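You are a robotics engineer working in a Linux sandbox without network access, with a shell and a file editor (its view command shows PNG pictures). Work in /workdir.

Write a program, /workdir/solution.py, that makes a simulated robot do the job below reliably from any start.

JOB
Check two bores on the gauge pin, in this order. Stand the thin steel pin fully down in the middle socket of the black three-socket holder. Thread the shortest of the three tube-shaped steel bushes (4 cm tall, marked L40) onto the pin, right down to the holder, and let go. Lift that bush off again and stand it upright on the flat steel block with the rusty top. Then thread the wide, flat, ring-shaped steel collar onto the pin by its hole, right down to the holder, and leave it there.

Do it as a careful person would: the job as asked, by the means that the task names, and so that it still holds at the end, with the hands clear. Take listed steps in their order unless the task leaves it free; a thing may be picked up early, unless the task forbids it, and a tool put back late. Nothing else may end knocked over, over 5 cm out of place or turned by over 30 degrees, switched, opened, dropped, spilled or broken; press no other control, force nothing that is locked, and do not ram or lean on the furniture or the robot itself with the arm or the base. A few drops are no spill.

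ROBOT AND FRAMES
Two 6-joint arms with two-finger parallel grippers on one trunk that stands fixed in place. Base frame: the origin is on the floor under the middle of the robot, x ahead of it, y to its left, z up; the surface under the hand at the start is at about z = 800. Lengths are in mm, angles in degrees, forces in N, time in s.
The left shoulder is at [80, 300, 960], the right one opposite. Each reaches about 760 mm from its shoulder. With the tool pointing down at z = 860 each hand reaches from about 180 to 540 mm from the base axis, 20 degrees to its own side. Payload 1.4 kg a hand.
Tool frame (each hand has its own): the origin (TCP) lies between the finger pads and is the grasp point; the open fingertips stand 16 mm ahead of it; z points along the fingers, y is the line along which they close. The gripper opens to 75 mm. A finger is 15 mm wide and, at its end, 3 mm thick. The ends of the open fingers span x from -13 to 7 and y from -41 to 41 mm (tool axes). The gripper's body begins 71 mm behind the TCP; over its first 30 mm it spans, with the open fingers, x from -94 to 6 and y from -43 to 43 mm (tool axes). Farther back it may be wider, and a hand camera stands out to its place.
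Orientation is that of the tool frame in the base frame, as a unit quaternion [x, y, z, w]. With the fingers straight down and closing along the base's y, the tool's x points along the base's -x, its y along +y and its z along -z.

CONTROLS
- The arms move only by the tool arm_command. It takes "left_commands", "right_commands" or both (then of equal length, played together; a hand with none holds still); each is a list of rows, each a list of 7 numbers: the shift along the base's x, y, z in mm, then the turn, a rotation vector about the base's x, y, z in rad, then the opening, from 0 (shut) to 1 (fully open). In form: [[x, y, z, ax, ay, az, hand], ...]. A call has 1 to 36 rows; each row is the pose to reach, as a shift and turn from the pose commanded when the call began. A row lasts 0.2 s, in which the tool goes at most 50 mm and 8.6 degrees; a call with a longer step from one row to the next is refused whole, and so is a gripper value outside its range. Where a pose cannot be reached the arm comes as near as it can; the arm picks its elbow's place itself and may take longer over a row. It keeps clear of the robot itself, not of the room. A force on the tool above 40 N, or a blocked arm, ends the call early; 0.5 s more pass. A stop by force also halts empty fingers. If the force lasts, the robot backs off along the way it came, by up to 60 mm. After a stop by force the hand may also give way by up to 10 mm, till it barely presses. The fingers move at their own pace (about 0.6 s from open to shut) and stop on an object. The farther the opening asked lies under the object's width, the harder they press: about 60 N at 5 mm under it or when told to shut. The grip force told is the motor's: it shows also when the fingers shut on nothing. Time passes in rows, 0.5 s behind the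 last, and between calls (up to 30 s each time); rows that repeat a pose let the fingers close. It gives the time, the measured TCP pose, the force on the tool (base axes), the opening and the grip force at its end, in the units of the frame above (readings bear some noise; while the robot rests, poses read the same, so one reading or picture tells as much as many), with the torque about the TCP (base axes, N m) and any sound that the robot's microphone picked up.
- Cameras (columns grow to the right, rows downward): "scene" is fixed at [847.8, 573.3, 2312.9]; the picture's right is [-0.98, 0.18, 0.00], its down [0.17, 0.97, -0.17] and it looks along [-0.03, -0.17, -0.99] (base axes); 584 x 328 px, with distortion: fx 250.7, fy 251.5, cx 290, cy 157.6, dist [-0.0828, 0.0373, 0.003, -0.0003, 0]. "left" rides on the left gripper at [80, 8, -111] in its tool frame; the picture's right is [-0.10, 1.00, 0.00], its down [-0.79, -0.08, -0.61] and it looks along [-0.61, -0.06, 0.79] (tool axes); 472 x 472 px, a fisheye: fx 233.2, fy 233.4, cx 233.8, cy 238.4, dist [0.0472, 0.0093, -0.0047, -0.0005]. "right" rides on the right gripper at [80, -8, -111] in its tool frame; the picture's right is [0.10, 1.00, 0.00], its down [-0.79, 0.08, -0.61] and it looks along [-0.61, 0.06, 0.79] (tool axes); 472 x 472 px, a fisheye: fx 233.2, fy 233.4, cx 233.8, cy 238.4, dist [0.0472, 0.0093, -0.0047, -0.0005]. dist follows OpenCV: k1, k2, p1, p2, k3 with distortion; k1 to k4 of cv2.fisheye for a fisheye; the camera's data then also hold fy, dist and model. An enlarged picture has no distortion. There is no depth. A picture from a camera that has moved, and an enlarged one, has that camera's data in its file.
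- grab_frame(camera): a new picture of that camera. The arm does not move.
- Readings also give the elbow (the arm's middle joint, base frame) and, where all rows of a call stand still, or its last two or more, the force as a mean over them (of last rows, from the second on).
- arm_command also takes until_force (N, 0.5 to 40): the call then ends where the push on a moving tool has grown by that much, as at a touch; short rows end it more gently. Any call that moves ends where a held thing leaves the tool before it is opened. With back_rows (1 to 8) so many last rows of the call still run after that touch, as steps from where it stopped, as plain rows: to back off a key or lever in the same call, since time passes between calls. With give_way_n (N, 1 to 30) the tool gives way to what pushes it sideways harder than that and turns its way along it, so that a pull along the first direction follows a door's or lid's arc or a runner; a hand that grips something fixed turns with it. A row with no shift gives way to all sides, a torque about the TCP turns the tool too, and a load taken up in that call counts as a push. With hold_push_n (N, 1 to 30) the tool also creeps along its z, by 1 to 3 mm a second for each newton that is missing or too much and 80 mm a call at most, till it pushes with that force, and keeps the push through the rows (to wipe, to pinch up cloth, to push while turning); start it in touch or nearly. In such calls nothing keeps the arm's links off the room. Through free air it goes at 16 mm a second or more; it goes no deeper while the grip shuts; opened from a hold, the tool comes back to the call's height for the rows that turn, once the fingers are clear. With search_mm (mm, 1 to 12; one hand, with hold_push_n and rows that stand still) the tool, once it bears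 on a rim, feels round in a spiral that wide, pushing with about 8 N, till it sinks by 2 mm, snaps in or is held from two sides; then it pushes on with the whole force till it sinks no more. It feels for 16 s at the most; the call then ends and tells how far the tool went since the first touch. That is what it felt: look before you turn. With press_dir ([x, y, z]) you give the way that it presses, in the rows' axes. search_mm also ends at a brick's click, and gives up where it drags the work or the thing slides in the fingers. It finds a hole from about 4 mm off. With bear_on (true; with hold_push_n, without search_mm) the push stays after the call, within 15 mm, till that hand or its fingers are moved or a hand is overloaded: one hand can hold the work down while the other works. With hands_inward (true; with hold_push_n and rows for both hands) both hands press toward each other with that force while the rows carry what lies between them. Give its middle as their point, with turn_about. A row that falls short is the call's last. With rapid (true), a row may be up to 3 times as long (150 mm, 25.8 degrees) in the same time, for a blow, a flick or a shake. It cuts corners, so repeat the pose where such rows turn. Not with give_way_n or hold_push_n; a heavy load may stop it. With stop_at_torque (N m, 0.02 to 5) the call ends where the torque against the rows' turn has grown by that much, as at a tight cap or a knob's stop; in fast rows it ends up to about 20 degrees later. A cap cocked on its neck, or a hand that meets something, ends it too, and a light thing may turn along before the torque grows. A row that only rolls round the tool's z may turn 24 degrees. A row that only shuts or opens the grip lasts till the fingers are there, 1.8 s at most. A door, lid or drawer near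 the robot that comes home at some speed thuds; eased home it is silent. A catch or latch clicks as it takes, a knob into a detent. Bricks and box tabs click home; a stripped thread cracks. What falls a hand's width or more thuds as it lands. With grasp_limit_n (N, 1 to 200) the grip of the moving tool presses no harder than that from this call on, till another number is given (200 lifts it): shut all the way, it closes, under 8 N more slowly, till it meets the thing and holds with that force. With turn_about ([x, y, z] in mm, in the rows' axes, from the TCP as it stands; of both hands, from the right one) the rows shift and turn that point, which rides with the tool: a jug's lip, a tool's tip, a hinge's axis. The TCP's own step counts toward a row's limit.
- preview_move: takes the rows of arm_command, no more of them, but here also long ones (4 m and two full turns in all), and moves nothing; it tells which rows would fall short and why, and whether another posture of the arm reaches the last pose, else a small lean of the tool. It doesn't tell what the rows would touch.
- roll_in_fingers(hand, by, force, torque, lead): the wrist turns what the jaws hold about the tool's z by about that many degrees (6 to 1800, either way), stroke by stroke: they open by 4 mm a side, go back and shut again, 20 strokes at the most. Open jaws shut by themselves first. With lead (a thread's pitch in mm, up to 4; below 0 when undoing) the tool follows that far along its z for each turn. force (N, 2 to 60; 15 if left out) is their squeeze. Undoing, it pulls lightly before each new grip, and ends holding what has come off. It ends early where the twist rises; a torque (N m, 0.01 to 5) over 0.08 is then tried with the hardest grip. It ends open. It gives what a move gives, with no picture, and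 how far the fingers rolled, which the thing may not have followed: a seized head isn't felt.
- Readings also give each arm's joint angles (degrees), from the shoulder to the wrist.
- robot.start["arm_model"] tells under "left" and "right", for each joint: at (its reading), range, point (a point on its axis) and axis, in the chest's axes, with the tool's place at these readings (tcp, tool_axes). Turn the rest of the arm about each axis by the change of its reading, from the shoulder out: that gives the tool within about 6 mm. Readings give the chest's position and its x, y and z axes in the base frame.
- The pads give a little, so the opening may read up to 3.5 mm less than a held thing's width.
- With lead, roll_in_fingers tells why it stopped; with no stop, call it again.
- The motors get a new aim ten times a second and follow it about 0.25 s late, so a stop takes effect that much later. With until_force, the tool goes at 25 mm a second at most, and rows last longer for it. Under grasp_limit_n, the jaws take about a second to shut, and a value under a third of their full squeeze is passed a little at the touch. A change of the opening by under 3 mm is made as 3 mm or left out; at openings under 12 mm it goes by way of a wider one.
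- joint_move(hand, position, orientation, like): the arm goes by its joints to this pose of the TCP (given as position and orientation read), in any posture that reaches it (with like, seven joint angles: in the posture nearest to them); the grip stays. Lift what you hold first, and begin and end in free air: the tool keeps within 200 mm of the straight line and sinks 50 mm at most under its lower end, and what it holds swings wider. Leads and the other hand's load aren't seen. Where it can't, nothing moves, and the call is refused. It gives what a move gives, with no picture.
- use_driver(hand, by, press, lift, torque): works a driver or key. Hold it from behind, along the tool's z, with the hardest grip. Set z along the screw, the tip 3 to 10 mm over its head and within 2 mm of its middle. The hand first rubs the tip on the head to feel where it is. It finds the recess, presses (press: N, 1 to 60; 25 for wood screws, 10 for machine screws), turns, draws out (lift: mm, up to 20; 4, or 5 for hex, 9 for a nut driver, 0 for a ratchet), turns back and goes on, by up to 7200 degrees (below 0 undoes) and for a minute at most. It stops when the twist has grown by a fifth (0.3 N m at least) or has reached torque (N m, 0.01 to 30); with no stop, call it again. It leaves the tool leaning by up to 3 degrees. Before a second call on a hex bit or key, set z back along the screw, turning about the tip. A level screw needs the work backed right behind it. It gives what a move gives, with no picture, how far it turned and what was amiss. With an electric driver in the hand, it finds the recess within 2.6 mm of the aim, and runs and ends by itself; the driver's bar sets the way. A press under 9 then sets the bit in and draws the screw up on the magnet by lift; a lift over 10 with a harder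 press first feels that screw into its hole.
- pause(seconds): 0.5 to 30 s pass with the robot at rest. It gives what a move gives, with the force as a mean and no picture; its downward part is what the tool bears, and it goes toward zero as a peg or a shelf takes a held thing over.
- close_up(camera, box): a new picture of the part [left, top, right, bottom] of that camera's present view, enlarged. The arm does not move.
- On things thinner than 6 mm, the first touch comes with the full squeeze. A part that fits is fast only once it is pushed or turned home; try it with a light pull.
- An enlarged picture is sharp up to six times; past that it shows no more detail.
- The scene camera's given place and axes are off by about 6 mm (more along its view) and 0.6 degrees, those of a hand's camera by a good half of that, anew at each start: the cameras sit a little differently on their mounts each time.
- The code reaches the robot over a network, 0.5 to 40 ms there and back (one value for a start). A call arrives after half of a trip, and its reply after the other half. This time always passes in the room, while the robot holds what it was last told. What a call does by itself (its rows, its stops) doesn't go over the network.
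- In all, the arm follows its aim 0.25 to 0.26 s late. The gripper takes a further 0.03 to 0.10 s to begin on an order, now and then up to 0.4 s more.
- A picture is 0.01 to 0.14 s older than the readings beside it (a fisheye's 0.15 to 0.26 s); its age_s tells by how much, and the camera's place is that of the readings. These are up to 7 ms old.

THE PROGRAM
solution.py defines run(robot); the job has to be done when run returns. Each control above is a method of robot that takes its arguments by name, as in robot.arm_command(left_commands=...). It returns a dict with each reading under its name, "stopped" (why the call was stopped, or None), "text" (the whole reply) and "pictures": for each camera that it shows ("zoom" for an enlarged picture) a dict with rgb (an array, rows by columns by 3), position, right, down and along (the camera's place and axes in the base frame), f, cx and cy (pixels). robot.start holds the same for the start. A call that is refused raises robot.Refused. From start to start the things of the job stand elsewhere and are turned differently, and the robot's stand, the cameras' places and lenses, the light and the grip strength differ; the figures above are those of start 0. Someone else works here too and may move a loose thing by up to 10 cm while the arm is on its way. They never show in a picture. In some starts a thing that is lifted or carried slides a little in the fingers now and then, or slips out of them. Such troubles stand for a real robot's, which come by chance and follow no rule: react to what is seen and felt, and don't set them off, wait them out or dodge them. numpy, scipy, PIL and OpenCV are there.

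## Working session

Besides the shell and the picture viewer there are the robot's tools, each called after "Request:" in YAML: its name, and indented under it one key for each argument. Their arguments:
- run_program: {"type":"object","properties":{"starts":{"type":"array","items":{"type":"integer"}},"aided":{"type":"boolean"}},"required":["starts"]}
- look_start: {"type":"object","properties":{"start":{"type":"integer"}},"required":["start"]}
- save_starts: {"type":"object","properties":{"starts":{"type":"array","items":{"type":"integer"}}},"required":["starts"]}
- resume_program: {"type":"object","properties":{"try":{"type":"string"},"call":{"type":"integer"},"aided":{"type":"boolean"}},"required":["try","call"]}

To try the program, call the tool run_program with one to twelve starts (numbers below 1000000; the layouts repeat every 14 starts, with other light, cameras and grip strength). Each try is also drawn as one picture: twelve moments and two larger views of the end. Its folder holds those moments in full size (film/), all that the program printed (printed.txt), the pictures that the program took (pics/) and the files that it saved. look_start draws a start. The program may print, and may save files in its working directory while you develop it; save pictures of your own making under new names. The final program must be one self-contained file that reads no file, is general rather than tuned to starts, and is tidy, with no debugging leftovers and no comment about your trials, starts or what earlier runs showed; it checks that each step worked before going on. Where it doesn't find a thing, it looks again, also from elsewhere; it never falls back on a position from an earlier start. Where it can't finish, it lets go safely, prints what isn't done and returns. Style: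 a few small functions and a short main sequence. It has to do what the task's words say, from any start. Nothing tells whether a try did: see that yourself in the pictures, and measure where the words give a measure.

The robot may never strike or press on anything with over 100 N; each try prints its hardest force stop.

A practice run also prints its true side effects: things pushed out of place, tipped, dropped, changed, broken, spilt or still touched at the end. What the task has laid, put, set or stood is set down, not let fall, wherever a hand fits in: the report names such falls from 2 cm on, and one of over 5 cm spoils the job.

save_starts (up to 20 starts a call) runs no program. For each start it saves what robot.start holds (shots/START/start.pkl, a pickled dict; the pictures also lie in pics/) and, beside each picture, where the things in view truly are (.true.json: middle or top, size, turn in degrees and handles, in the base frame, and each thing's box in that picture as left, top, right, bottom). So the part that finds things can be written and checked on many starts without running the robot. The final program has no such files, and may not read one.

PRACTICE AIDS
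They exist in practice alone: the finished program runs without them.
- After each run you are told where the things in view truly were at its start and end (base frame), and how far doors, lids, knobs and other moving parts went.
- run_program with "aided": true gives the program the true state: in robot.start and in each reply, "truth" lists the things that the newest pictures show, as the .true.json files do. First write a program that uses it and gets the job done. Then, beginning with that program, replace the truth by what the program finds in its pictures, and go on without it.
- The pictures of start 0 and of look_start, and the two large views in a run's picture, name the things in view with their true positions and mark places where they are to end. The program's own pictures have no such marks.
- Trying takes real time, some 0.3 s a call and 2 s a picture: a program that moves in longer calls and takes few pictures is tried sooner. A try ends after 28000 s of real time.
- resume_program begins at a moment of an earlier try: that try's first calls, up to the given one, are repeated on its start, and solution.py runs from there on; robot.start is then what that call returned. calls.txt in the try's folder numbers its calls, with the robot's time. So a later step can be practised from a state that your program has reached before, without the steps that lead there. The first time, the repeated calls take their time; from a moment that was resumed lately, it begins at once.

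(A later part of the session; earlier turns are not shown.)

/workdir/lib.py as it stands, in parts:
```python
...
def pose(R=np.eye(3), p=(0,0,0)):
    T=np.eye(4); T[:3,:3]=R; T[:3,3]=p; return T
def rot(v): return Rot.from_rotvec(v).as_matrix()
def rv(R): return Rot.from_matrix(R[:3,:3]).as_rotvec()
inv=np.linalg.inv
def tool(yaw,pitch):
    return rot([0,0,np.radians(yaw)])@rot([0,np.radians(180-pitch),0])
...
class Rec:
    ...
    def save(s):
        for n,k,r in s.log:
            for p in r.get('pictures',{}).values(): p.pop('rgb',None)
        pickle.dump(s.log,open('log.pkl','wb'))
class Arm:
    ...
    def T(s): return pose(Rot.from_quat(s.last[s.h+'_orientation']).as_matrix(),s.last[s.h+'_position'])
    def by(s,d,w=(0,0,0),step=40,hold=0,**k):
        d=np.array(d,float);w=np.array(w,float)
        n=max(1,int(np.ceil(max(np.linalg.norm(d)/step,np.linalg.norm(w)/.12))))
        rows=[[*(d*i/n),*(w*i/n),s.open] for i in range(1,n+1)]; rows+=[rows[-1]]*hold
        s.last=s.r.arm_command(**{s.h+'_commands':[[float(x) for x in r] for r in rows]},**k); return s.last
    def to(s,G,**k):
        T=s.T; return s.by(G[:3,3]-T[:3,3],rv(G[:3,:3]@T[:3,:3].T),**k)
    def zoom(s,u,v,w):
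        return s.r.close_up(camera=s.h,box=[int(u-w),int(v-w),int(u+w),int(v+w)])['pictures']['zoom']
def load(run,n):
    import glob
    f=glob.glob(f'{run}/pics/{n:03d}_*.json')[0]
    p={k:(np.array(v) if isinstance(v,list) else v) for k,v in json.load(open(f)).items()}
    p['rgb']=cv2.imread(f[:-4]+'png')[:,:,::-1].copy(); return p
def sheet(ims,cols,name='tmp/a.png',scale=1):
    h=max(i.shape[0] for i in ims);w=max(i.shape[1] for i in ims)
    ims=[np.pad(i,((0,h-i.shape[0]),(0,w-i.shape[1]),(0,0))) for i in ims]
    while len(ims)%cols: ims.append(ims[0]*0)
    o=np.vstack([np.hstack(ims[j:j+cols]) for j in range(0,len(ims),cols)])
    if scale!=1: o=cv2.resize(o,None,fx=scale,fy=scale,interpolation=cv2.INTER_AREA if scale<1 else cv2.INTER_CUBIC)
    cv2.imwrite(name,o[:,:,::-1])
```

View /workdir/tmp/a.png

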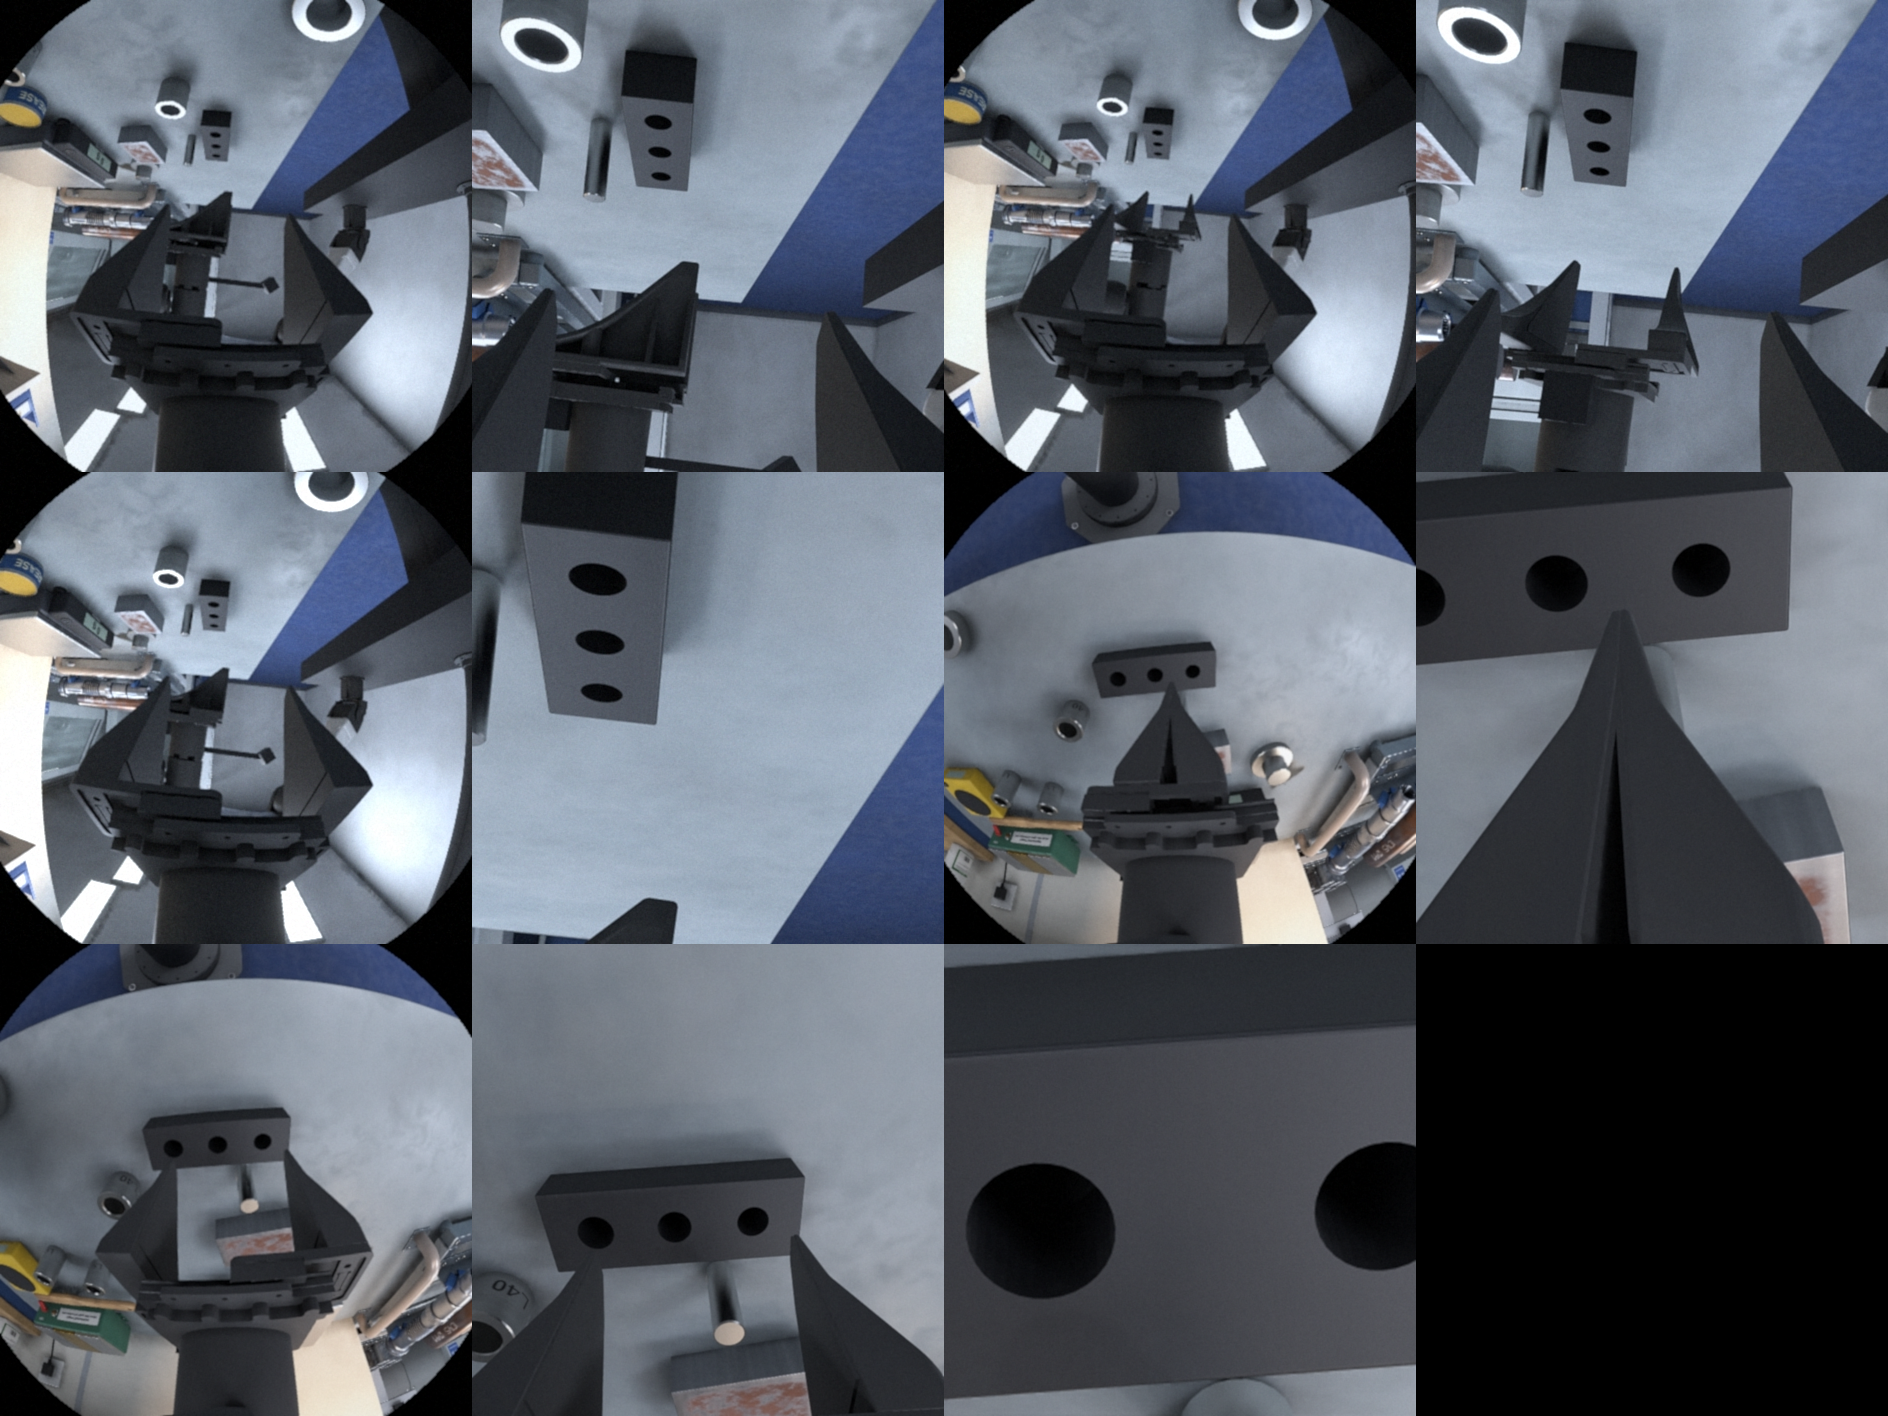

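```bash
cd /workdir; python3 - <<'EOF'
s=open('lib.py').read()
s=s.replace("""        for n,k,r in s.log:
            for p in r.get('pictures',{}).values(): p.pop('rgb',None)
""","")
s+='''
def getlog(run):
    import glob
    return pickle.load(open(glob.glob(f'/workdir/runs/{run}*/log.pkl')[0] if not str(run).startswith('runs') else run+'/log.pkl','rb'))
def pic(log,n): return list(log[n][2]['pictures'].values())[0]
def truth(i):
    d={}
    for c in ['scene','left','right']:
        for t in json.load(open(f'/workdir/shots/{i%14}/pics/000_{c}.true.json'))['things']:
            n=t['name']
            if n=='steel bush': n+=str(int(t['size'][2]))
            d[n]=t
    return d
'''
open('lib.py','w').write(s)
EOF
df -h /workdir | tail -1
cat > solution.py <<'EOF'
import sys; sys.path.insert(0,'/workdir')
from lib import *
def run(robot):
    R=Rec(robot); L=Arm(R,'left'); Q=Arm(R,'right')
    L.by([0,0,70]); Q.by([0,0,70])
    L.to(pose(tool(30,0),[210,400,960]))
    Q.to(pose(tool(-30,0),[210,-400,960]))
    print(L.last['left_position'],L.last['left_joint angles'],Q.last['right_position'],Q.last['right_joint angles'])
    p=robot.start['pictures']['scene']
    A=np.array([p['right'],p['down'],p['along']])
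    K=np.array([[p['f'],0,p['cx']],[0,p['fy'],p['cy']],[0,0,1]])
    P=(np.array([[x,y,820.] for x in (270,760) for y in (-430,430)])-p['position'])@A.T
    uv=cv2.projectPoints(P,np.zeros(3),np.zeros(3),K,p['dist'])[0][:,0]
    H,W=p['rgb'].shape[:2]
    lo=np.maximum(uv.min(0),0); hi=np.minimum(uv.max(0),[W,H])
    size=np.array([W,H])*max(1/6,p['f']/1500)
    n=np.ceil((hi-lo-4)/(size-4)).astype(int)
    for u in np.linspace(lo[0],hi[0]-size[0],n[0]):
        for v in np.linspace(lo[1],hi[1]-size[1],n[1]):
            R.close_up(camera='scene',box=[round(u),round(v),round(u+size[0]),round(v+size[1])])
    print(n)
    R.save()
EOF
```

```text
/dev/vda        252G  1.4G   80G   2% /
```

Request:
run_program:
  starts: [1,3,4,5]

```text
start 1: the program ran to its end; ended at 5 s after 10 calls; force stops 0; side effects: none; picture: runs/004_start1/film.png
truly, at the start (base frame, mm): gauge pin middle [526.0, 228.0, 830.0], turned 148.0 degrees; middle pin socket top [380.0, 128.0, 806.0], turned -90.0 degrees; steel bush middle [458.0, -21.0, 820.0], turned -90.0 degrees; front middle pallet nest top [1423.0, 865.0, 820.0], turned -90.0 degrees; flat steel block middle [545.0, 38.0, 817.0], turned 102.0 degrees; steel collar middle [430.0, -97.0, 811.0], turned -124.0 degrees; field meter on key middle [549.0, -345.0, 841.0], slid to -0.0 (shut 0.0, open 2.0); flanged stub middle [565.0, 298.0, 822.0], turned -90.0 degrees; pin holder middle [380.0, 128.0, 815.0], turned -90.0 degrees; field meter middle [600.0, -307.0, 821.0], turned -90.0 degrees; steel bush middle [565.0, -177.0, 830.0], turned -84.0 degrees; steel bush middle [600.0, -97.0, 825.0], turned -92.0 degrees; wire brush middle [690.0, -192.0, 820.0], turned -88.0 degrees; tare key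 middle [653.0, 116.0, 850.0], slid to -0.0 (shut 0.0, open 2.0); demagnetiser switch middle [739.0, -344.0, 836.0], turned to -22.0 degrees (shut -22.0, open 22.0); height gauge middle [540.0, -670.0, 1047.0], turned -90.0 degrees
truly, at the end (base frame, mm): gauge pin middle [526.0, 228.0, 830.0], turned 148.0 degrees; middle pin socket top [380.0, 128.0, 806.0], turned -90.0 degrees; steel bush middle [458.0, -21.0, 820.0], turned -90.0 degrees; front middle pallet nest top [1423.0, 865.0, 820.0], turned -90.0 degrees; flat steel block middle [545.0, 38.0, 817.0], turned 102.0 degrees; steel collar middle [430.0, -97.0, 811.0], turned -124.0 degrees; pin holder middle [380.0, 128.0, 815.0], turned -90.0 degrees; field meter on key middle [549.0, -345.0, 841.0], slid to -0.0 (shut 0.0, open 2.0); flanged stub middle [565.0, 298.0, 822.0], turned -90.0 degrees; gauge on button middle [481.0, -688.0, 1093.0], slid to -0.0 (shut 0.0, open 4.0); field meter middle [600.0, -307.0, 821.0], turned -90.0 degrees; height gauge middle [540.0, -670.0, 1047.0], turned -90.0 degrees; steel bush middle [565.0, -177.0, 830.0], turned -84.0 degrees
truly, parts that move: field meter on key slides from 0 (shut) to 2 (open) mm: -0 at the start, -0 to -0 on the way, -0 at the end; tare key slides from 0 (shut) to 2 (open) mm: -0 at the start, -0 to -0 on the way, -0 at the end; demagnetiser switch turns from -22 (shut) to 22 (open) degrees: -22 at the start, -22 to -22 on the way, -22 at the end; gauge on button slides from 0 (shut) to 4 (open) mm: -0 at the start, -0 to -0 on the way, -0 at the end
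[213.4, 400.3, 967.1] [-32.5, -11.0, 0.0, 117.2, 72.5, 90.2, -2.3] [212.6, -400.8, 966.4] [-32.7, -11.1, 0.0, 117.4, 72.3, 90.2, -2.4]
[2 3]

start 3: the program ran to its end; ended at 5 s after 7 calls; force stops 0; side effects: none; picture: runs/004_start3/film.png
truly, at the start (base frame, mm): gauge pin middle [572.0, 290.0, 830.0], turned -88.0 degrees; middle pin socket top [480.0, 133.0, 806.0], turned -90.0 degrees; steel bush middle [645.0, -31.0, 820.0], turned -84.0 degrees; front middle pallet nest top [1523.0, 865.0, 820.0], turned -90.0 degrees; flat steel block middle [559.0, 157.0, 817.0], turned 73.0 degrees; steel collar middle [488.0, -17.0, 811.0], turned -76.0 degrees; field meter on key middle [649.0, -340.0, 841.0], slid to -0.0 (shut 0.0, open 2.0); steel bush middle [665.0, -172.0, 830.0], turned -84.0 degrees; field meter middle [700.0, -302.0, 821.0], turned -90.0 degrees; steel bush middle [700.0, -92.0, 825.0], turned -92.0 degrees; wire brush middle [790.0, -187.0, 820.0], turned -88.0 degrees; demagnetiser switch middle [839.0, -344.0, 836.0], turned to -22.0 degrees (shut -22.0, open 22.0); pin holder middle [480.0, 133.0, 815.0], turned -90.0 degrees
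truly, at the end (base frame, mm): gauge pin middle [572.0, 290.0, 830.0], turned -88.0 degrees; middle pin socket top [480.0, 133.0, 806.0], turned -90.0 degrees; steel bush middle [645.0, -31.0, 820.0], turned -84.0 degrees; front middle pallet nest top [1523.0, 865.0, 820.0], turned -90.0 degrees; flat steel block middle [559.0, 157.0, 817.0], turned 73.0 degrees; steel collar middle [488.0, -17.0, 811.0], turned -76.0 degrees; pin holder middle [480.0, 133.0, 815.0], turned -90.0 degrees
truly, parts that move: field meter on key slides from 0 (shut) to 2 (open) mm: -0 at the start, -0 to -0 on the way, -0 at the end; demagnetiser switch turns from -22 (shut) to 22 (open) degrees: -22 at the start, -22 to -22 on the way, -22 at the end
[211.3, 405.0, 967.4] [-33.5, -10.4, 0.0, 116.7, 72.8, 90.5, -3.6] [214.9, -401.1, 967.1] [-32.5, -10.3, 0.0, 116.7, 72.6, 90.0, -2.4]
[1 3]

start 4: the program ran to its end; ended at 5 s after 8 calls; force stops 0; side effects: none; picture: runs/004_start4/film.png
truly, at the start (base frame, mm): gauge pin middle [390.0, 141.0, 830.0], turned 141.0 degrees; middle pin socket top [358.0, 20.0, 806.0], turned -90.0 degrees; steel bush middle [410.0, -190.0, 820.0], turned 115.0 degrees; front middle pallet nest top [1473.0, 865.0, 820.0], turned -90.0 degrees; flat steel block middle [540.0, 28.0, 817.0], turned 112.0 degrees; steel collar middle [362.0, -95.0, 811.0], turned 103.0 degrees; steel bush middle [543.0, -285.0, 830.0], turned -84.0 degrees; flanged stub middle [543.0, 190.0, 822.0], turned -90.0 degrees; steel bush middle [578.0, -205.0, 825.0], turned -92.0 degrees; field meter middle [578.0, -415.0, 821.0], turned -90.0 degrees; wire brush middle [668.0, -300.0, 820.0], turned -88.0 degrees; pin holder middle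 [358.0, 20.0, 815.0], turned -90.0 degrees; grease tin middle [668.0, -105.0, 817.0], turned -90.0 degrees; tare key middle [631.0, 8.0, 850.0], slid to -0.0 (shut 0.0, open 2.0); demagnetiser switch middle [789.0, -344.0, 836.0], turned to -22.0 degrees (shut -22.0, open 22.0); height gauge middle [590.0, -670.0, 1047.0], turned -90.0 degrees
truly, at the end (base frame, mm): gauge pin middle [390.0, 141.0, 830.0], turned 141.0 degrees; middle pin socket top [358.0, 20.0, 806.0], turned -90.0 degrees; steel bush middle [410.0, -190.0, 820.0], turned 115.0 degrees; front middle pallet nest top [1473.0, 865.0, 820.0], turned -90.0 degrees; flat steel block middle [540.0, 28.0, 817.0], turned 112.0 degrees; steel collar middle [362.0, -95.0, 811.0], turned 103.0 degrees; field meter on key middle [527.0, -453.0, 841.0], slid to -0.0 (shut 0.0, open 2.0); steel bush middle [543.0, -285.0, 830.0], turned -84.0 degrees; field meter middle [578.0, -415.0, 821.0], turned -90.0 degrees; flanged stub middle [543.0, 190.0, 822.0], turned -90.0 degrees; pin holder middle [358.0, 20.0, 815.0], turned -90.0 degrees; steel bush middle [578.0, -205.0, 825.0], turned -92.0 degrees; gauge on button middle [531.0, -688.0, 1093.0], slid to -0.0 (shut 0.0, open 4.0); gauge probe middle [565.0, -670.0, 1055.0], slid to 0.0 (shut 0.0, open 105.0)
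truly, parts that move: tare key slides from 0 (shut) to 2 (open) mm: -0 at the start, -0 to -0 on the way, -0 at the end; demagnetiser switch turns from -22 (shut) to 22 (open) degrees: -22 at the start, -22 to -22 on the way, -22 at the end; gauge probe slides from 0 (shut) to 105 (open) mm: 0 at the start, 0 to 0 on the way, 0 at the end; field meter on key slides from 0 (shut) to 2 (open) mm: -0 at the start, -0 to -0 on the way, -0 at the end; gauge on button slides from 0 (shut) to 4 (open) mm: -0 at the start, -0 to -0 on the way, -0 at the end
[214.9, 401.4, 967.3] [-32.3, -10.7, 0.0, 116.9, 72.4, 90.4, -2.2] [216.3, -406.4, 963.4] [-33.2, -9.6, 0.0, 116.9, 71.4, 90.3, -3.0]
[2 2]

start 5: the program ran to its end; ended at 6 s after 10 calls; force stops 0; side effects: none; picture: runs/004_start5/film.png
truly, at the start (base frame, mm): gauge pin middle [471.0, 229.0, 830.0], turned 108.0 degrees; middle pin socket top [380.0, 46.0, 806.0], turned -90.0 degrees; steel bush middle [456.0, -27.0, 820.0], turned 50.0 degrees; front middle pallet nest top [1423.0, 815.0, 820.0], turned -90.0 degrees; flat steel block middle [483.0, 77.0, 817.0], turned -44.0 degrees; steel collar middle [404.0, -105.0, 811.0], turned 5.0 degrees; steel bush middle [565.0, -259.0, 830.0], turned -84.0 degrees; flanged stub middle [565.0, 216.0, 822.0], turned -90.0 degrees; field meter middle [600.0, -389.0, 821.0], turned -90.0 degrees; steel bush middle [600.0, -179.0, 825.0], turned -92.0 degrees; pin holder middle [380.0, 46.0, 815.0], turned -90.0 degrees; wire brush middle [690.0, -274.0, 820.0], turned -88.0 degrees; demagnetiser switch middle [739.0, -394.0, 836.0], turned to -22.0 degrees (shut -22.0, open 22.0); tare key middle [653.0, 34.0, 850.0], slid to -0.0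 (shut 0.0, open 2.0); grease tin middle [690.0, -79.0, 817.0], turned -90.0 degrees; parts scale middle [783.0, 106.0, 834.0], turned -90.0 degrees
truly, at the end (base frame, mm): middle pin socket top [380.0, 46.0, 806.0], turned -90.0 degrees; steel bush middle [456.0, -27.0, 820.0], turned 50.0 degrees; front middle pallet nest top [1423.0, 815.0, 820.0], turned -90.0 degrees; flat steel block middle [483.0, 77.0, 817.0], turned -44.0 degrees; steel collar middle [404.0, -105.0, 811.0], turned 5.0 degrees; field meter on key middle [549.0, -427.0, 841.0], slid to -0.0 (shut 0.0, open 2.0); steel bush middle [565.0, -259.0, 830.0], turned -84.0 degrees; field meter middle [600.0, -389.0, 821.0], turned -90.0 degrees; pin holder middle [380.0, 46.0, 815.0], turned -90.0 degrees; gauge zero button middle [481.0, -702.0, 1093.0], slid to -0.0 (shut 0.0, open 4.0); flanged stub middle [565.0, 216.0, 822.0], turned -90.0 degrees; gauge probe middle [515.0, -720.0, 1055.0], slid to 0.0 (shut 0.0, open 105.0); gauge on button middle [481.0, -738.0, 1093.0], slid to -0.0 (shut 0.0, open 4.0)
truly, parts that move: demagnetiser switch turns from -22 (shut) to 22 (open) degrees: -22 at the start, -22 to -22 on the way, -22 at the end; tare key slides from 0 (shut) to 2 (open) mm: -0 at the start, -0 to -0 on the way, -0 at the end; gauge probe slides from 0 (shut) to 105 (open) mm: 0 at the start, 0 to 0 on the way, 0 at the end; field meter on key slides from 0 (shut) to 2 (open) mm: -0 at the start, -0 to -0 on the way, -0 at the end; gauge zero button slides from 0 (shut) to 4 (open) mm: -0 at the start, -0 to -0 on the way, -0 at the end; gauge on button slides from 0 (shut) to 4 (open) mm: -0 at the start, -0 to -0 on the way, -0 at the end
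[214.2, 400.6, 965.0] [-32.5, -10.6, 0.0, 117.3, 72.1, 90.1, -2.2] [214.4, -400.5, 964.2] [-32.2, -10.6, 0.0, 117.6, 71.9, 90.3, -2.4]
[2 3]
```

```bash
cd /workdir; cat >> lib.py <<'EOF'
def camT(p): return pose(Rot.from_matrix(np.array([p['right'],p['down'],p['along']]).T).as_matrix(),p['position'])
def stitch(ps):
    f=ps[0]['f']
    lo=np.min([[-p['cx']/p['f'],-p['cy']/p['f']] for p in ps],0)*f
    hi=np.max([[(p['rgb'].shape[1]-p['cx'])/p['f'],(p['rgb'].shape[0]-p['cy'])/p['f']] for p in ps],0)*f
    W,H=(hi-lo).astype(int); out=np.zeros((H,W,3),np.uint8)
    for p in ps:
        k=f/p['f']
        M=np.array([[k,0,-lo[0]-k*p['cx']],[0,k,-lo[1]-k*p['cy']]])
        cv2.warpAffine(p['rgb'],M,(int(W),int(H)),out,flags=cv2.INTER_LINEAR,borderMode=cv2.BORDER_TRANSPARENT)
    return dict(ps[0],rgb=out,f=f,cx=-lo[0],cy=-lo[1])
EOF
python3 -c "
from lib import *
ims=[]
for i in [1,3,4,5]:
    log=getlog(f'004_start{i}')
    ps=[pic(log,n) for n in range(len(log)) if log[n][0]=='close_up']
    s=stitch(ps); print(s['f'],s['rgb'].shape,[round(p['rgb'].mean()) for p in ps]); ims.append(s['rgb'])
sheet(ims,2,scale=.85)
"
```

```text
1436.2 (923, 764, 3) [135, 126, 133, 149, 110, 110]
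1391.0 (744, 584, 3) [113, 116, 125]
1387.1 (621, 910, 3) [111, 91, 105, 101]
1386.8 (697, 964, 3) [133, 131, 95, 102, 110, 106]
```

View /workdir/tmp/a.png

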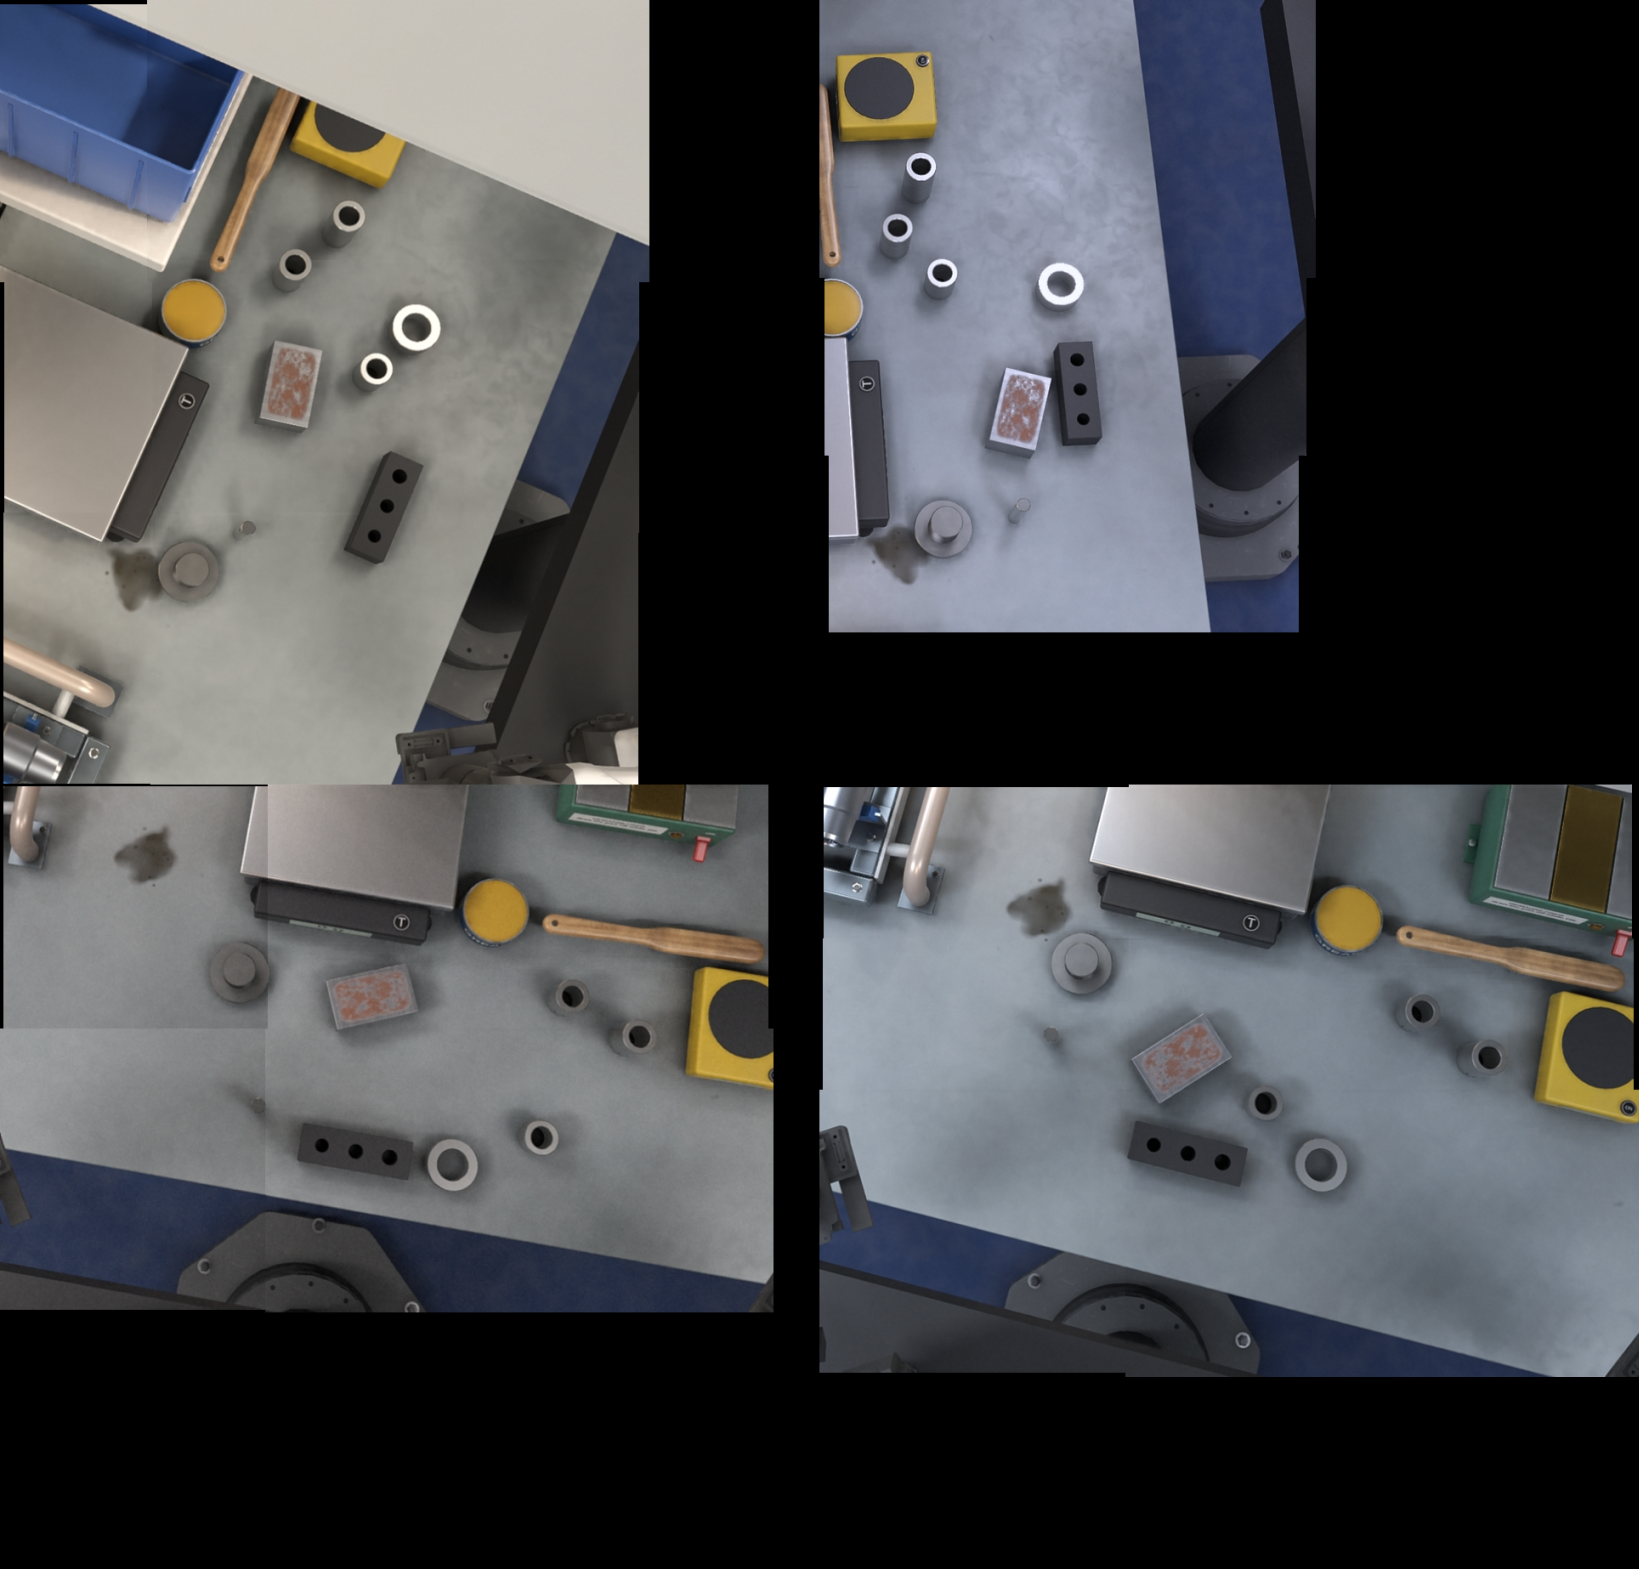

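```bash
cd /workdir; cat > vis.py <<'EOF'
from lib import *
def apply(T,P): return np.asarray(P)@T[:3,:3].T+T[:3,3]
def arc(r,z,a0,a1,x=0.,step=1.5):
    n=max(3,int(abs(a1-a0)*r/step)); a=a0+(a1-a0)*(np.arange(n)+.5)/n
    c,s,o=np.cos(a),np.sin(a),np.zeros(n)
    return np.c_[x+r*c,r*s,o+z,-s,c,o]
def line(p,q,step=1.5):
    p,q=np.array(p,float),np.array(q,float); L=np.linalg.norm(q-p); n=max(3,int(L/step))
    return np.c_[p+np.outer((np.arange(n)+.5)/n,q-p),np.tile((q-p)/L,(n,1))]
def tube(r,bore,h):
    def edges(eye):
        a=np.arctan2(eye[1],eye[0]); w=np.arccos(min(1,r/np.hypot(*eye[:2])))
        out=[]
        for z,seen in ((h,eye[2]>h),(0,eye[2]<0)):
            out.append(arc(r,z,0,2*np.pi) if seen else arc(r,z,a-w,a+w))
            if seen and bore: out.append(arc(bore,z,0,2*np.pi))
        for b in (a-w,a+w): out.append(line([r*np.cos(b),r*np.sin(b),0],[r*np.cos(b),r*np.sin(b),h]))
        return out
    return edges
def box(l,w,h,holes=()):
    def edges(eye):
        c=np.array([[l,w],[-l,w],[-l,-w],[l,-w]])/2; out=[arc(r,h,0,2*np.pi,x) for x,r in holes]
        seen=[eye[1]>w/2,eye[0]<-l/2,eye[1]<-w/2,eye[0]>l/2]
        for i in range(4):
            p,q=c[i],c[(i+1)%4]
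            out.append(line([*p,h],[*q,h],3))
            if seen[i]: out.append(line([*p,0],[*q,0],3))
            if seen[i] or seen[i-1]: out.append(line([*p,0],[*p,h],3))
        return out
    return edges
class View:
    def __init__(s,p):
        s.rgb=p['rgb']; s.T=camT(p); s.f=p['f']; s.c=np.array([p['cx'],p['cy']])
        s.img=cv2.GaussianBlur(p['rgb'].astype(np.float32),(0,0),.7)
    def project(s,P):
        Q=apply(inv(s.T),P); return s.c+s.f*Q[:,:2]/Q[:,2:]
    def outline(s,shape,O):
        parts=shape(apply(inv(O),s.T[:3,3])); E=np.vstack(parts)
        g=np.concatenate([[i]*len(p) for i,p in enumerate(parts)])
        P=apply(O,E[:,:3]); uv=s.project(P); t=s.project(P+.1*E[:,3:]@O[:3,:3].T)-uv
        t/=np.linalg.norm(t,axis=1,keepdims=True)
        return P,uv,np.c_[t[:,1],-t[:,0]],g
    def edges(s,uv,n,reach):
        k=np.arange(-reach-2,reach+2.1,.5); t=np.c_[-n[:,1],n[:,0]]
        prof=0
        for j in (-2,-1,0,1,2):
            m=(uv[:,None]+k[None,:,None]*n[:,None]+j*t[:,None]).astype(np.float32)
            prof=prof+cv2.remap(s.img,m,None,cv2.INTER_LINEAR,borderMode=cv2.BORDER_REPLICATE)/5
        g=np.linalg.norm(prof[:,2:]-prof[:,:-2],axis=2); k=k[1:-1]
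        peak=(g[:,1:-1]>=g[:,:-2])&(g[:,1:-1]>g[:,2:])
        val=peak*np.sqrt(g[:,1:-1])*np.exp(-.5*(k[1:-1]/reach)**2)
        i=val.argmax(1)+1; r=np.arange(len(i)); a,b,c=g[r,i-1],g[r,i],g[r,i+1]
        d=k[i]+.25*(a-c)/np.minimum(a-2*b+c,-1e-6)
        H,W=s.rgb.shape[:2]
        ins=(uv[:,0]>2)&(uv[:,0]<W-3)&(uv[:,1]>2)&(uv[:,1]<H-3)
        return np.clip(d,-reach-2,reach+2),b*ins*(val.max(1)>0)
    def fit(s,shape,O,sig=(30,30,30,.1,.1,.1),reaches=(16,12,8,6,4,3,2,2)):
        O=O.copy(); O0=O.copy(); Wp=np.diag(1/np.square(sig))
        for reach in reaches:
            P,uv,n,g=s.outline(shape,O); d,st=s.edges(uv,n,reach)
            J=np.array([((s.project(P+.01*(np.eye(3)[i] if i<3 else np.cross(np.eye(3)[i-3],P-O[:3,3])*.01))-uv)*n).sum(1)/(.01 if i<3 else .0001) for i in range(6)]).T
            x0=np.r_[O[:3,3]-O0[:3,3],rv(O[:3,:3]@O0[:3,:3].T)]; x=np.zeros(6); w0=st**2/(st**2+25)
            for sc in (reach,reach/2,reach/4,reach/4):
                w=w0/(1+((d-J@x)/sc)**2)**2
                A=J.T@(J*w[:,None])+Wp; x=np.linalg.solve(A,J.T@(w*d)-Wp@x0)
            O=pose(rot(x[3:])@O[:3,:3],O[:3,3]+x[:3])
        s.res=(d-J@x,w,g,uv,st)
        return O,w.mean(),np.linalg.inv(A)
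    def field(s,k):
        im=cv2.GaussianBlur(cv2.resize(s.rgb.astype(np.float32),None,fx=k,fy=k,interpolation=cv2.INTER_AREA),(0,0),1.)
        gx,gy=[cv2.Sobel(im,-1,*d)/8 for d in ((1,0),(0,1))]
        m=(gx*gx+gy*gy).sum(2); m+=4*np.median(m)+.3
        return np.dstack([(gx*gx-gy*gy).sum(2)/m,2*(gx*gy).sum(2)/m])
    def seek(s,shape,O,spread,depths=(.88,.94,1,1.06,1.13)):
        eye=s.T[:3,3]; dist=np.linalg.norm(O[:3,3]-eye); k=min(1,1.*dist/s.f); F=s.field(k)
        m=int(spread*s.f*k); best=(-1,None)
        F=np.pad(F,((m+600,m+600),(m+600,m+600),(0,0)))
        for dd in depths:
            Q=pose(O[:3,:3],eye+(O[:3,3]-eye)*dd); P,uv,n,g=s.outline(shape,Q); S=0
            for (u,v),(a,b) in zip(np.clip(np.round((uv+.5)*k-.5).astype(int)+600,0,1500),n):
                S=S+F[v:v+2*m+1,u:u+2*m+1]@np.float32([a*a-b*b,2*a*b])
            j,i=np.unravel_index(S.argmax(),S.shape)
            if S.max()/len(P)>best[0]:
                c=P.mean(0); to=s.project(c[None])[0]+np.array([i-m,j-m])/k
                a=(c-eye)/np.linalg.norm(c-eye); b=s.T[:3,:3]@np.r_[(to-s.c)/s.f,1]; b/=np.linalg.norm(b)
                R=rot(np.cross(a,b)); best=(S.max()/len(P),pose(R,eye-R@eye)@Q)
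        return best
    def draw(s,shape,O,im=None,col=(0,255,0),k=1):
        im=cv2.resize(s.rgb,None,fx=k,fy=k,interpolation=cv2.INTER_CUBIC) if im is None else im
        for u,v in s.outline(shape,O)[1]:
            if abs(u)+abs(v)<1e4: cv2.circle(im,(int(((u+.5)*k-.5)*8),int(((v+.5)*k-.5)*8)),5,col,-1,cv2.LINE_AA,3)
        return im
HOLDER=box(130,44,30,[(-40,8.7),(0,9),(40,9.5)])
def upright(x,y,z=800,yaw=0): return pose(rot([0,0,np.radians(yaw)]),[x,y,z])
EOF
cat > solution.py <<'EOF'
import sys; sys.path.insert(0,'/workdir')
from lib import *
def run(robot):
    R=Rec(robot); L=Arm(R,'left'); Q=Arm(R,'right')
    t={x['name']+(str(int(x['size'][2])) if x['name']=='steel bush' else ''):np.array(x.get('centre',[0,0,0])) for x in robot.start['truth']}
    L.by([0,0,70]); Q.by([0,0,70])
    for A,sg in ((L,1),(Q,-1)):
        h=t['pin holder']; y0=np.degrees(np.arctan2(h[1]-300*sg,h[0]-60))
        for dy,pitch,z in [(0,25,900),(40,25,900),(0,25,900),(-40,25,900),(0,25,900),(0,45,900),(0,25,900),(0,25,940)]:
            A.to(pose(tool(y0+dy,pitch),[h[0],h[1],z]),hold=1); A.zoom(236,180,110)
        for n in (['gauge pin','flat steel block'] if sg>0 else ['steel bush40','steel collar']):
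            h=t[n]; y0=np.degrees(np.arctan2(h[1]-300*sg,h[0]-60))
            for pitch,z in [(20,890),(40,880)]:
                A.to(pose(tool(y0,pitch),[h[0]-20*np.cos(np.radians(y0)),h[1]-20*np.sin(np.radians(y0)),z]),hold=1); A.zoom(236,190,70)
        A.by([0,0,60]); A.to(pose(tool(30*sg,0),[210,400*sg,960]))
    R.save()
EOF
```

```text
(no output)
```

Request:
run_program:
  starts: [0,5]
  aided: true

```text
start 0: the program ran to its end; ended at 47 s after 54 calls; force stops 0; side effects: none; picture: runs/005_start0/film.png
truly, at the start (base frame, mm): gauge pin middle [478.0, 142.0, 830.0], turned 94.0 degrees; middle pin socket top [430.0, 118.0, 806.0], turned -90.0 degrees; steel bush middle [485.0, 2.0, 820.0], turned -141.0 degrees; front middle pallet nest top [1473.0, 865.0, 820.0], turned -90.0 degrees; flat steel block middle [573.0, 157.0, 817.0], turned 96.0 degrees; steel collar middle [339.0, -143.0, 811.0], turned 75.0 degrees; pin holder middle [430.0, 118.0, 815.0], turned -90.0 degrees; field meter on key middle [599.0, -355.0, 841.0], slid to -0.0 (shut 0.0, open 2.0); flanged stub middle [615.0, 288.0, 822.0], turned -90.0 degrees; steel bush middle [615.0, -187.0, 830.0], turned -84.0 degrees; field meter middle [650.0, -317.0, 821.0], turned -90.0 degrees; steel bush middle [650.0, -107.0, 825.0], turned -92.0 degrees; wire brush middle [740.0, -202.0, 820.0], turned -88.0 degrees; tare key middle [703.0, 106.0, 850.0], slid to -0.0 (shut 0.0, open 2.0); demagnetiser switch middle [789.0, -344.0, 836.0], turned to -22.0 degrees (shut -22.0, open 22.0); height gauge middle [590.0, -670.0, 1047.0], turned -90.0 degrees
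truly, at the end (base frame, mm): gauge pin middle [478.0, 142.0, 830.0], turned 94.0 degrees; middle pin socket top [430.0, 118.0, 806.0], turned -90.0 degrees; steel bush middle [485.0, 2.0, 820.0], turned -141.0 degrees; front middle pallet nest top [1473.0, 865.0, 820.0], turned -90.0 degrees; flat steel block middle [535.0, 90.0, 817.0], turned 97.0 degrees; steel collar middle [339.0, -143.0, 811.0], turned 75.0 degrees; pin holder middle [430.0, 118.0, 815.0], turned -90.0 degrees; field meter on key middle [599.0, -355.0, 841.0], slid to -0.0 (shut 0.0, open 2.0); flanged stub middle [615.0, 288.0, 822.0], turned -90.0 degrees
truly, parts that move: field meter on key slides from 0 (shut) to 2 (open) mm: -0 at the start, -0 to -0 on the way, -0 at the end; tare key slides from 0 (shut) to 2 (open) mm: -0 at the start, -0 to -0 on the way, -0 at the end; demagnetiser switch turns from -22 (shut) to 22 (open) degrees: -22 at the start, -22 to -22 on the way, -22 at the end; gauge probe slides from 0 (shut) to 105 (open) mm: 0 at the start, 0 to 0 on the way, 0 at the end

start 5: the program ran to its end; ended at 49 s after 54 calls; force stops 0; side effects: none; picture: runs/005_start5/film.png
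truly, at the start (base frame, mm): gauge pin middle [471.0, 229.0, 830.0], turned 108.0 degrees; middle pin socket top [380.0, 46.0, 806.0], turned -90.0 degrees; steel bush middle [456.0, -27.0, 820.0], turned 50.0 degrees; front middle pallet nest top [1423.0, 815.0, 820.0], turned -90.0 degrees; flat steel block middle [483.0, 77.0, 817.0], turned -44.0 degrees; steel collar middle [404.0, -105.0, 811.0], turned 5.0 degrees; steel bush middle [565.0, -259.0, 830.0], turned -84.0 degrees; flanged stub middle [565.0, 216.0, 822.0], turned -90.0 degrees; field meter middle [600.0, -389.0, 821.0], turned -90.0 degrees; steel bush middle [600.0, -179.0, 825.0], turned -92.0 degrees; pin holder middle [380.0, 46.0, 815.0], turned -90.0 degrees; wire brush middle [690.0, -274.0, 820.0], turned -88.0 degrees; demagnetiser switch middle [739.0, -394.0, 836.0], turned to -22.0 degrees (shut -22.0, open 22.0); tare key middle [653.0, 34.0, 850.0], slid to -0.0 (shut 0.0, open 2.0); grease tin middle [690.0, -79.0, 817.0], turned -90.0 degrees; parts scale middle [783.0, 106.0, 834.0], turned -90.0 degrees
truly, at the end (base frame, mm): middle pin socket top [380.0, 46.0, 806.0], turned -90.0 degrees; steel bush middle [456.0, -27.0, 820.0], turned 50.0 degrees; front middle pallet nest top [1423.0, 815.0, 820.0], turned -90.0 degrees; flat steel block middle [483.0, 77.0, 817.0], turned -44.0 degrees; steel collar middle [404.0, -105.0, 811.0], turned 5.0 degrees; steel bush middle [565.0, -259.0, 830.0], turned -84.0 degrees; field meter middle [600.0, -389.0, 821.0], turned -90.0 degrees; pin holder middle [380.0, 46.0, 815.0], turned -90.0 degrees; flanged stub middle [565.0, 216.0, 822.0], turned -90.0 degrees; gauge zero button middle [481.0, -702.0, 1093.0], slid to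 -0.0 (shut 0.0, open 4.0)
truly, parts that move: demagnetiser switch turns from -22 (shut) to 22 (open) degrees: -22 at the start, -22 to -22 on the way, -22 at the end; tare key slides from 0 (shut) to 2 (open) mm: -0 at the start, -0 to -0 on the way, -0 at the end; field meter on key slides from 0 (shut) to 2 (open) mm: -0 at the start, -0 to -0 on the way, -0 at the end; gauge zero button slides from 0 (shut) to 4 (open) mm: -0 at the start, -0 to -0 on the way, -0 at the end
```

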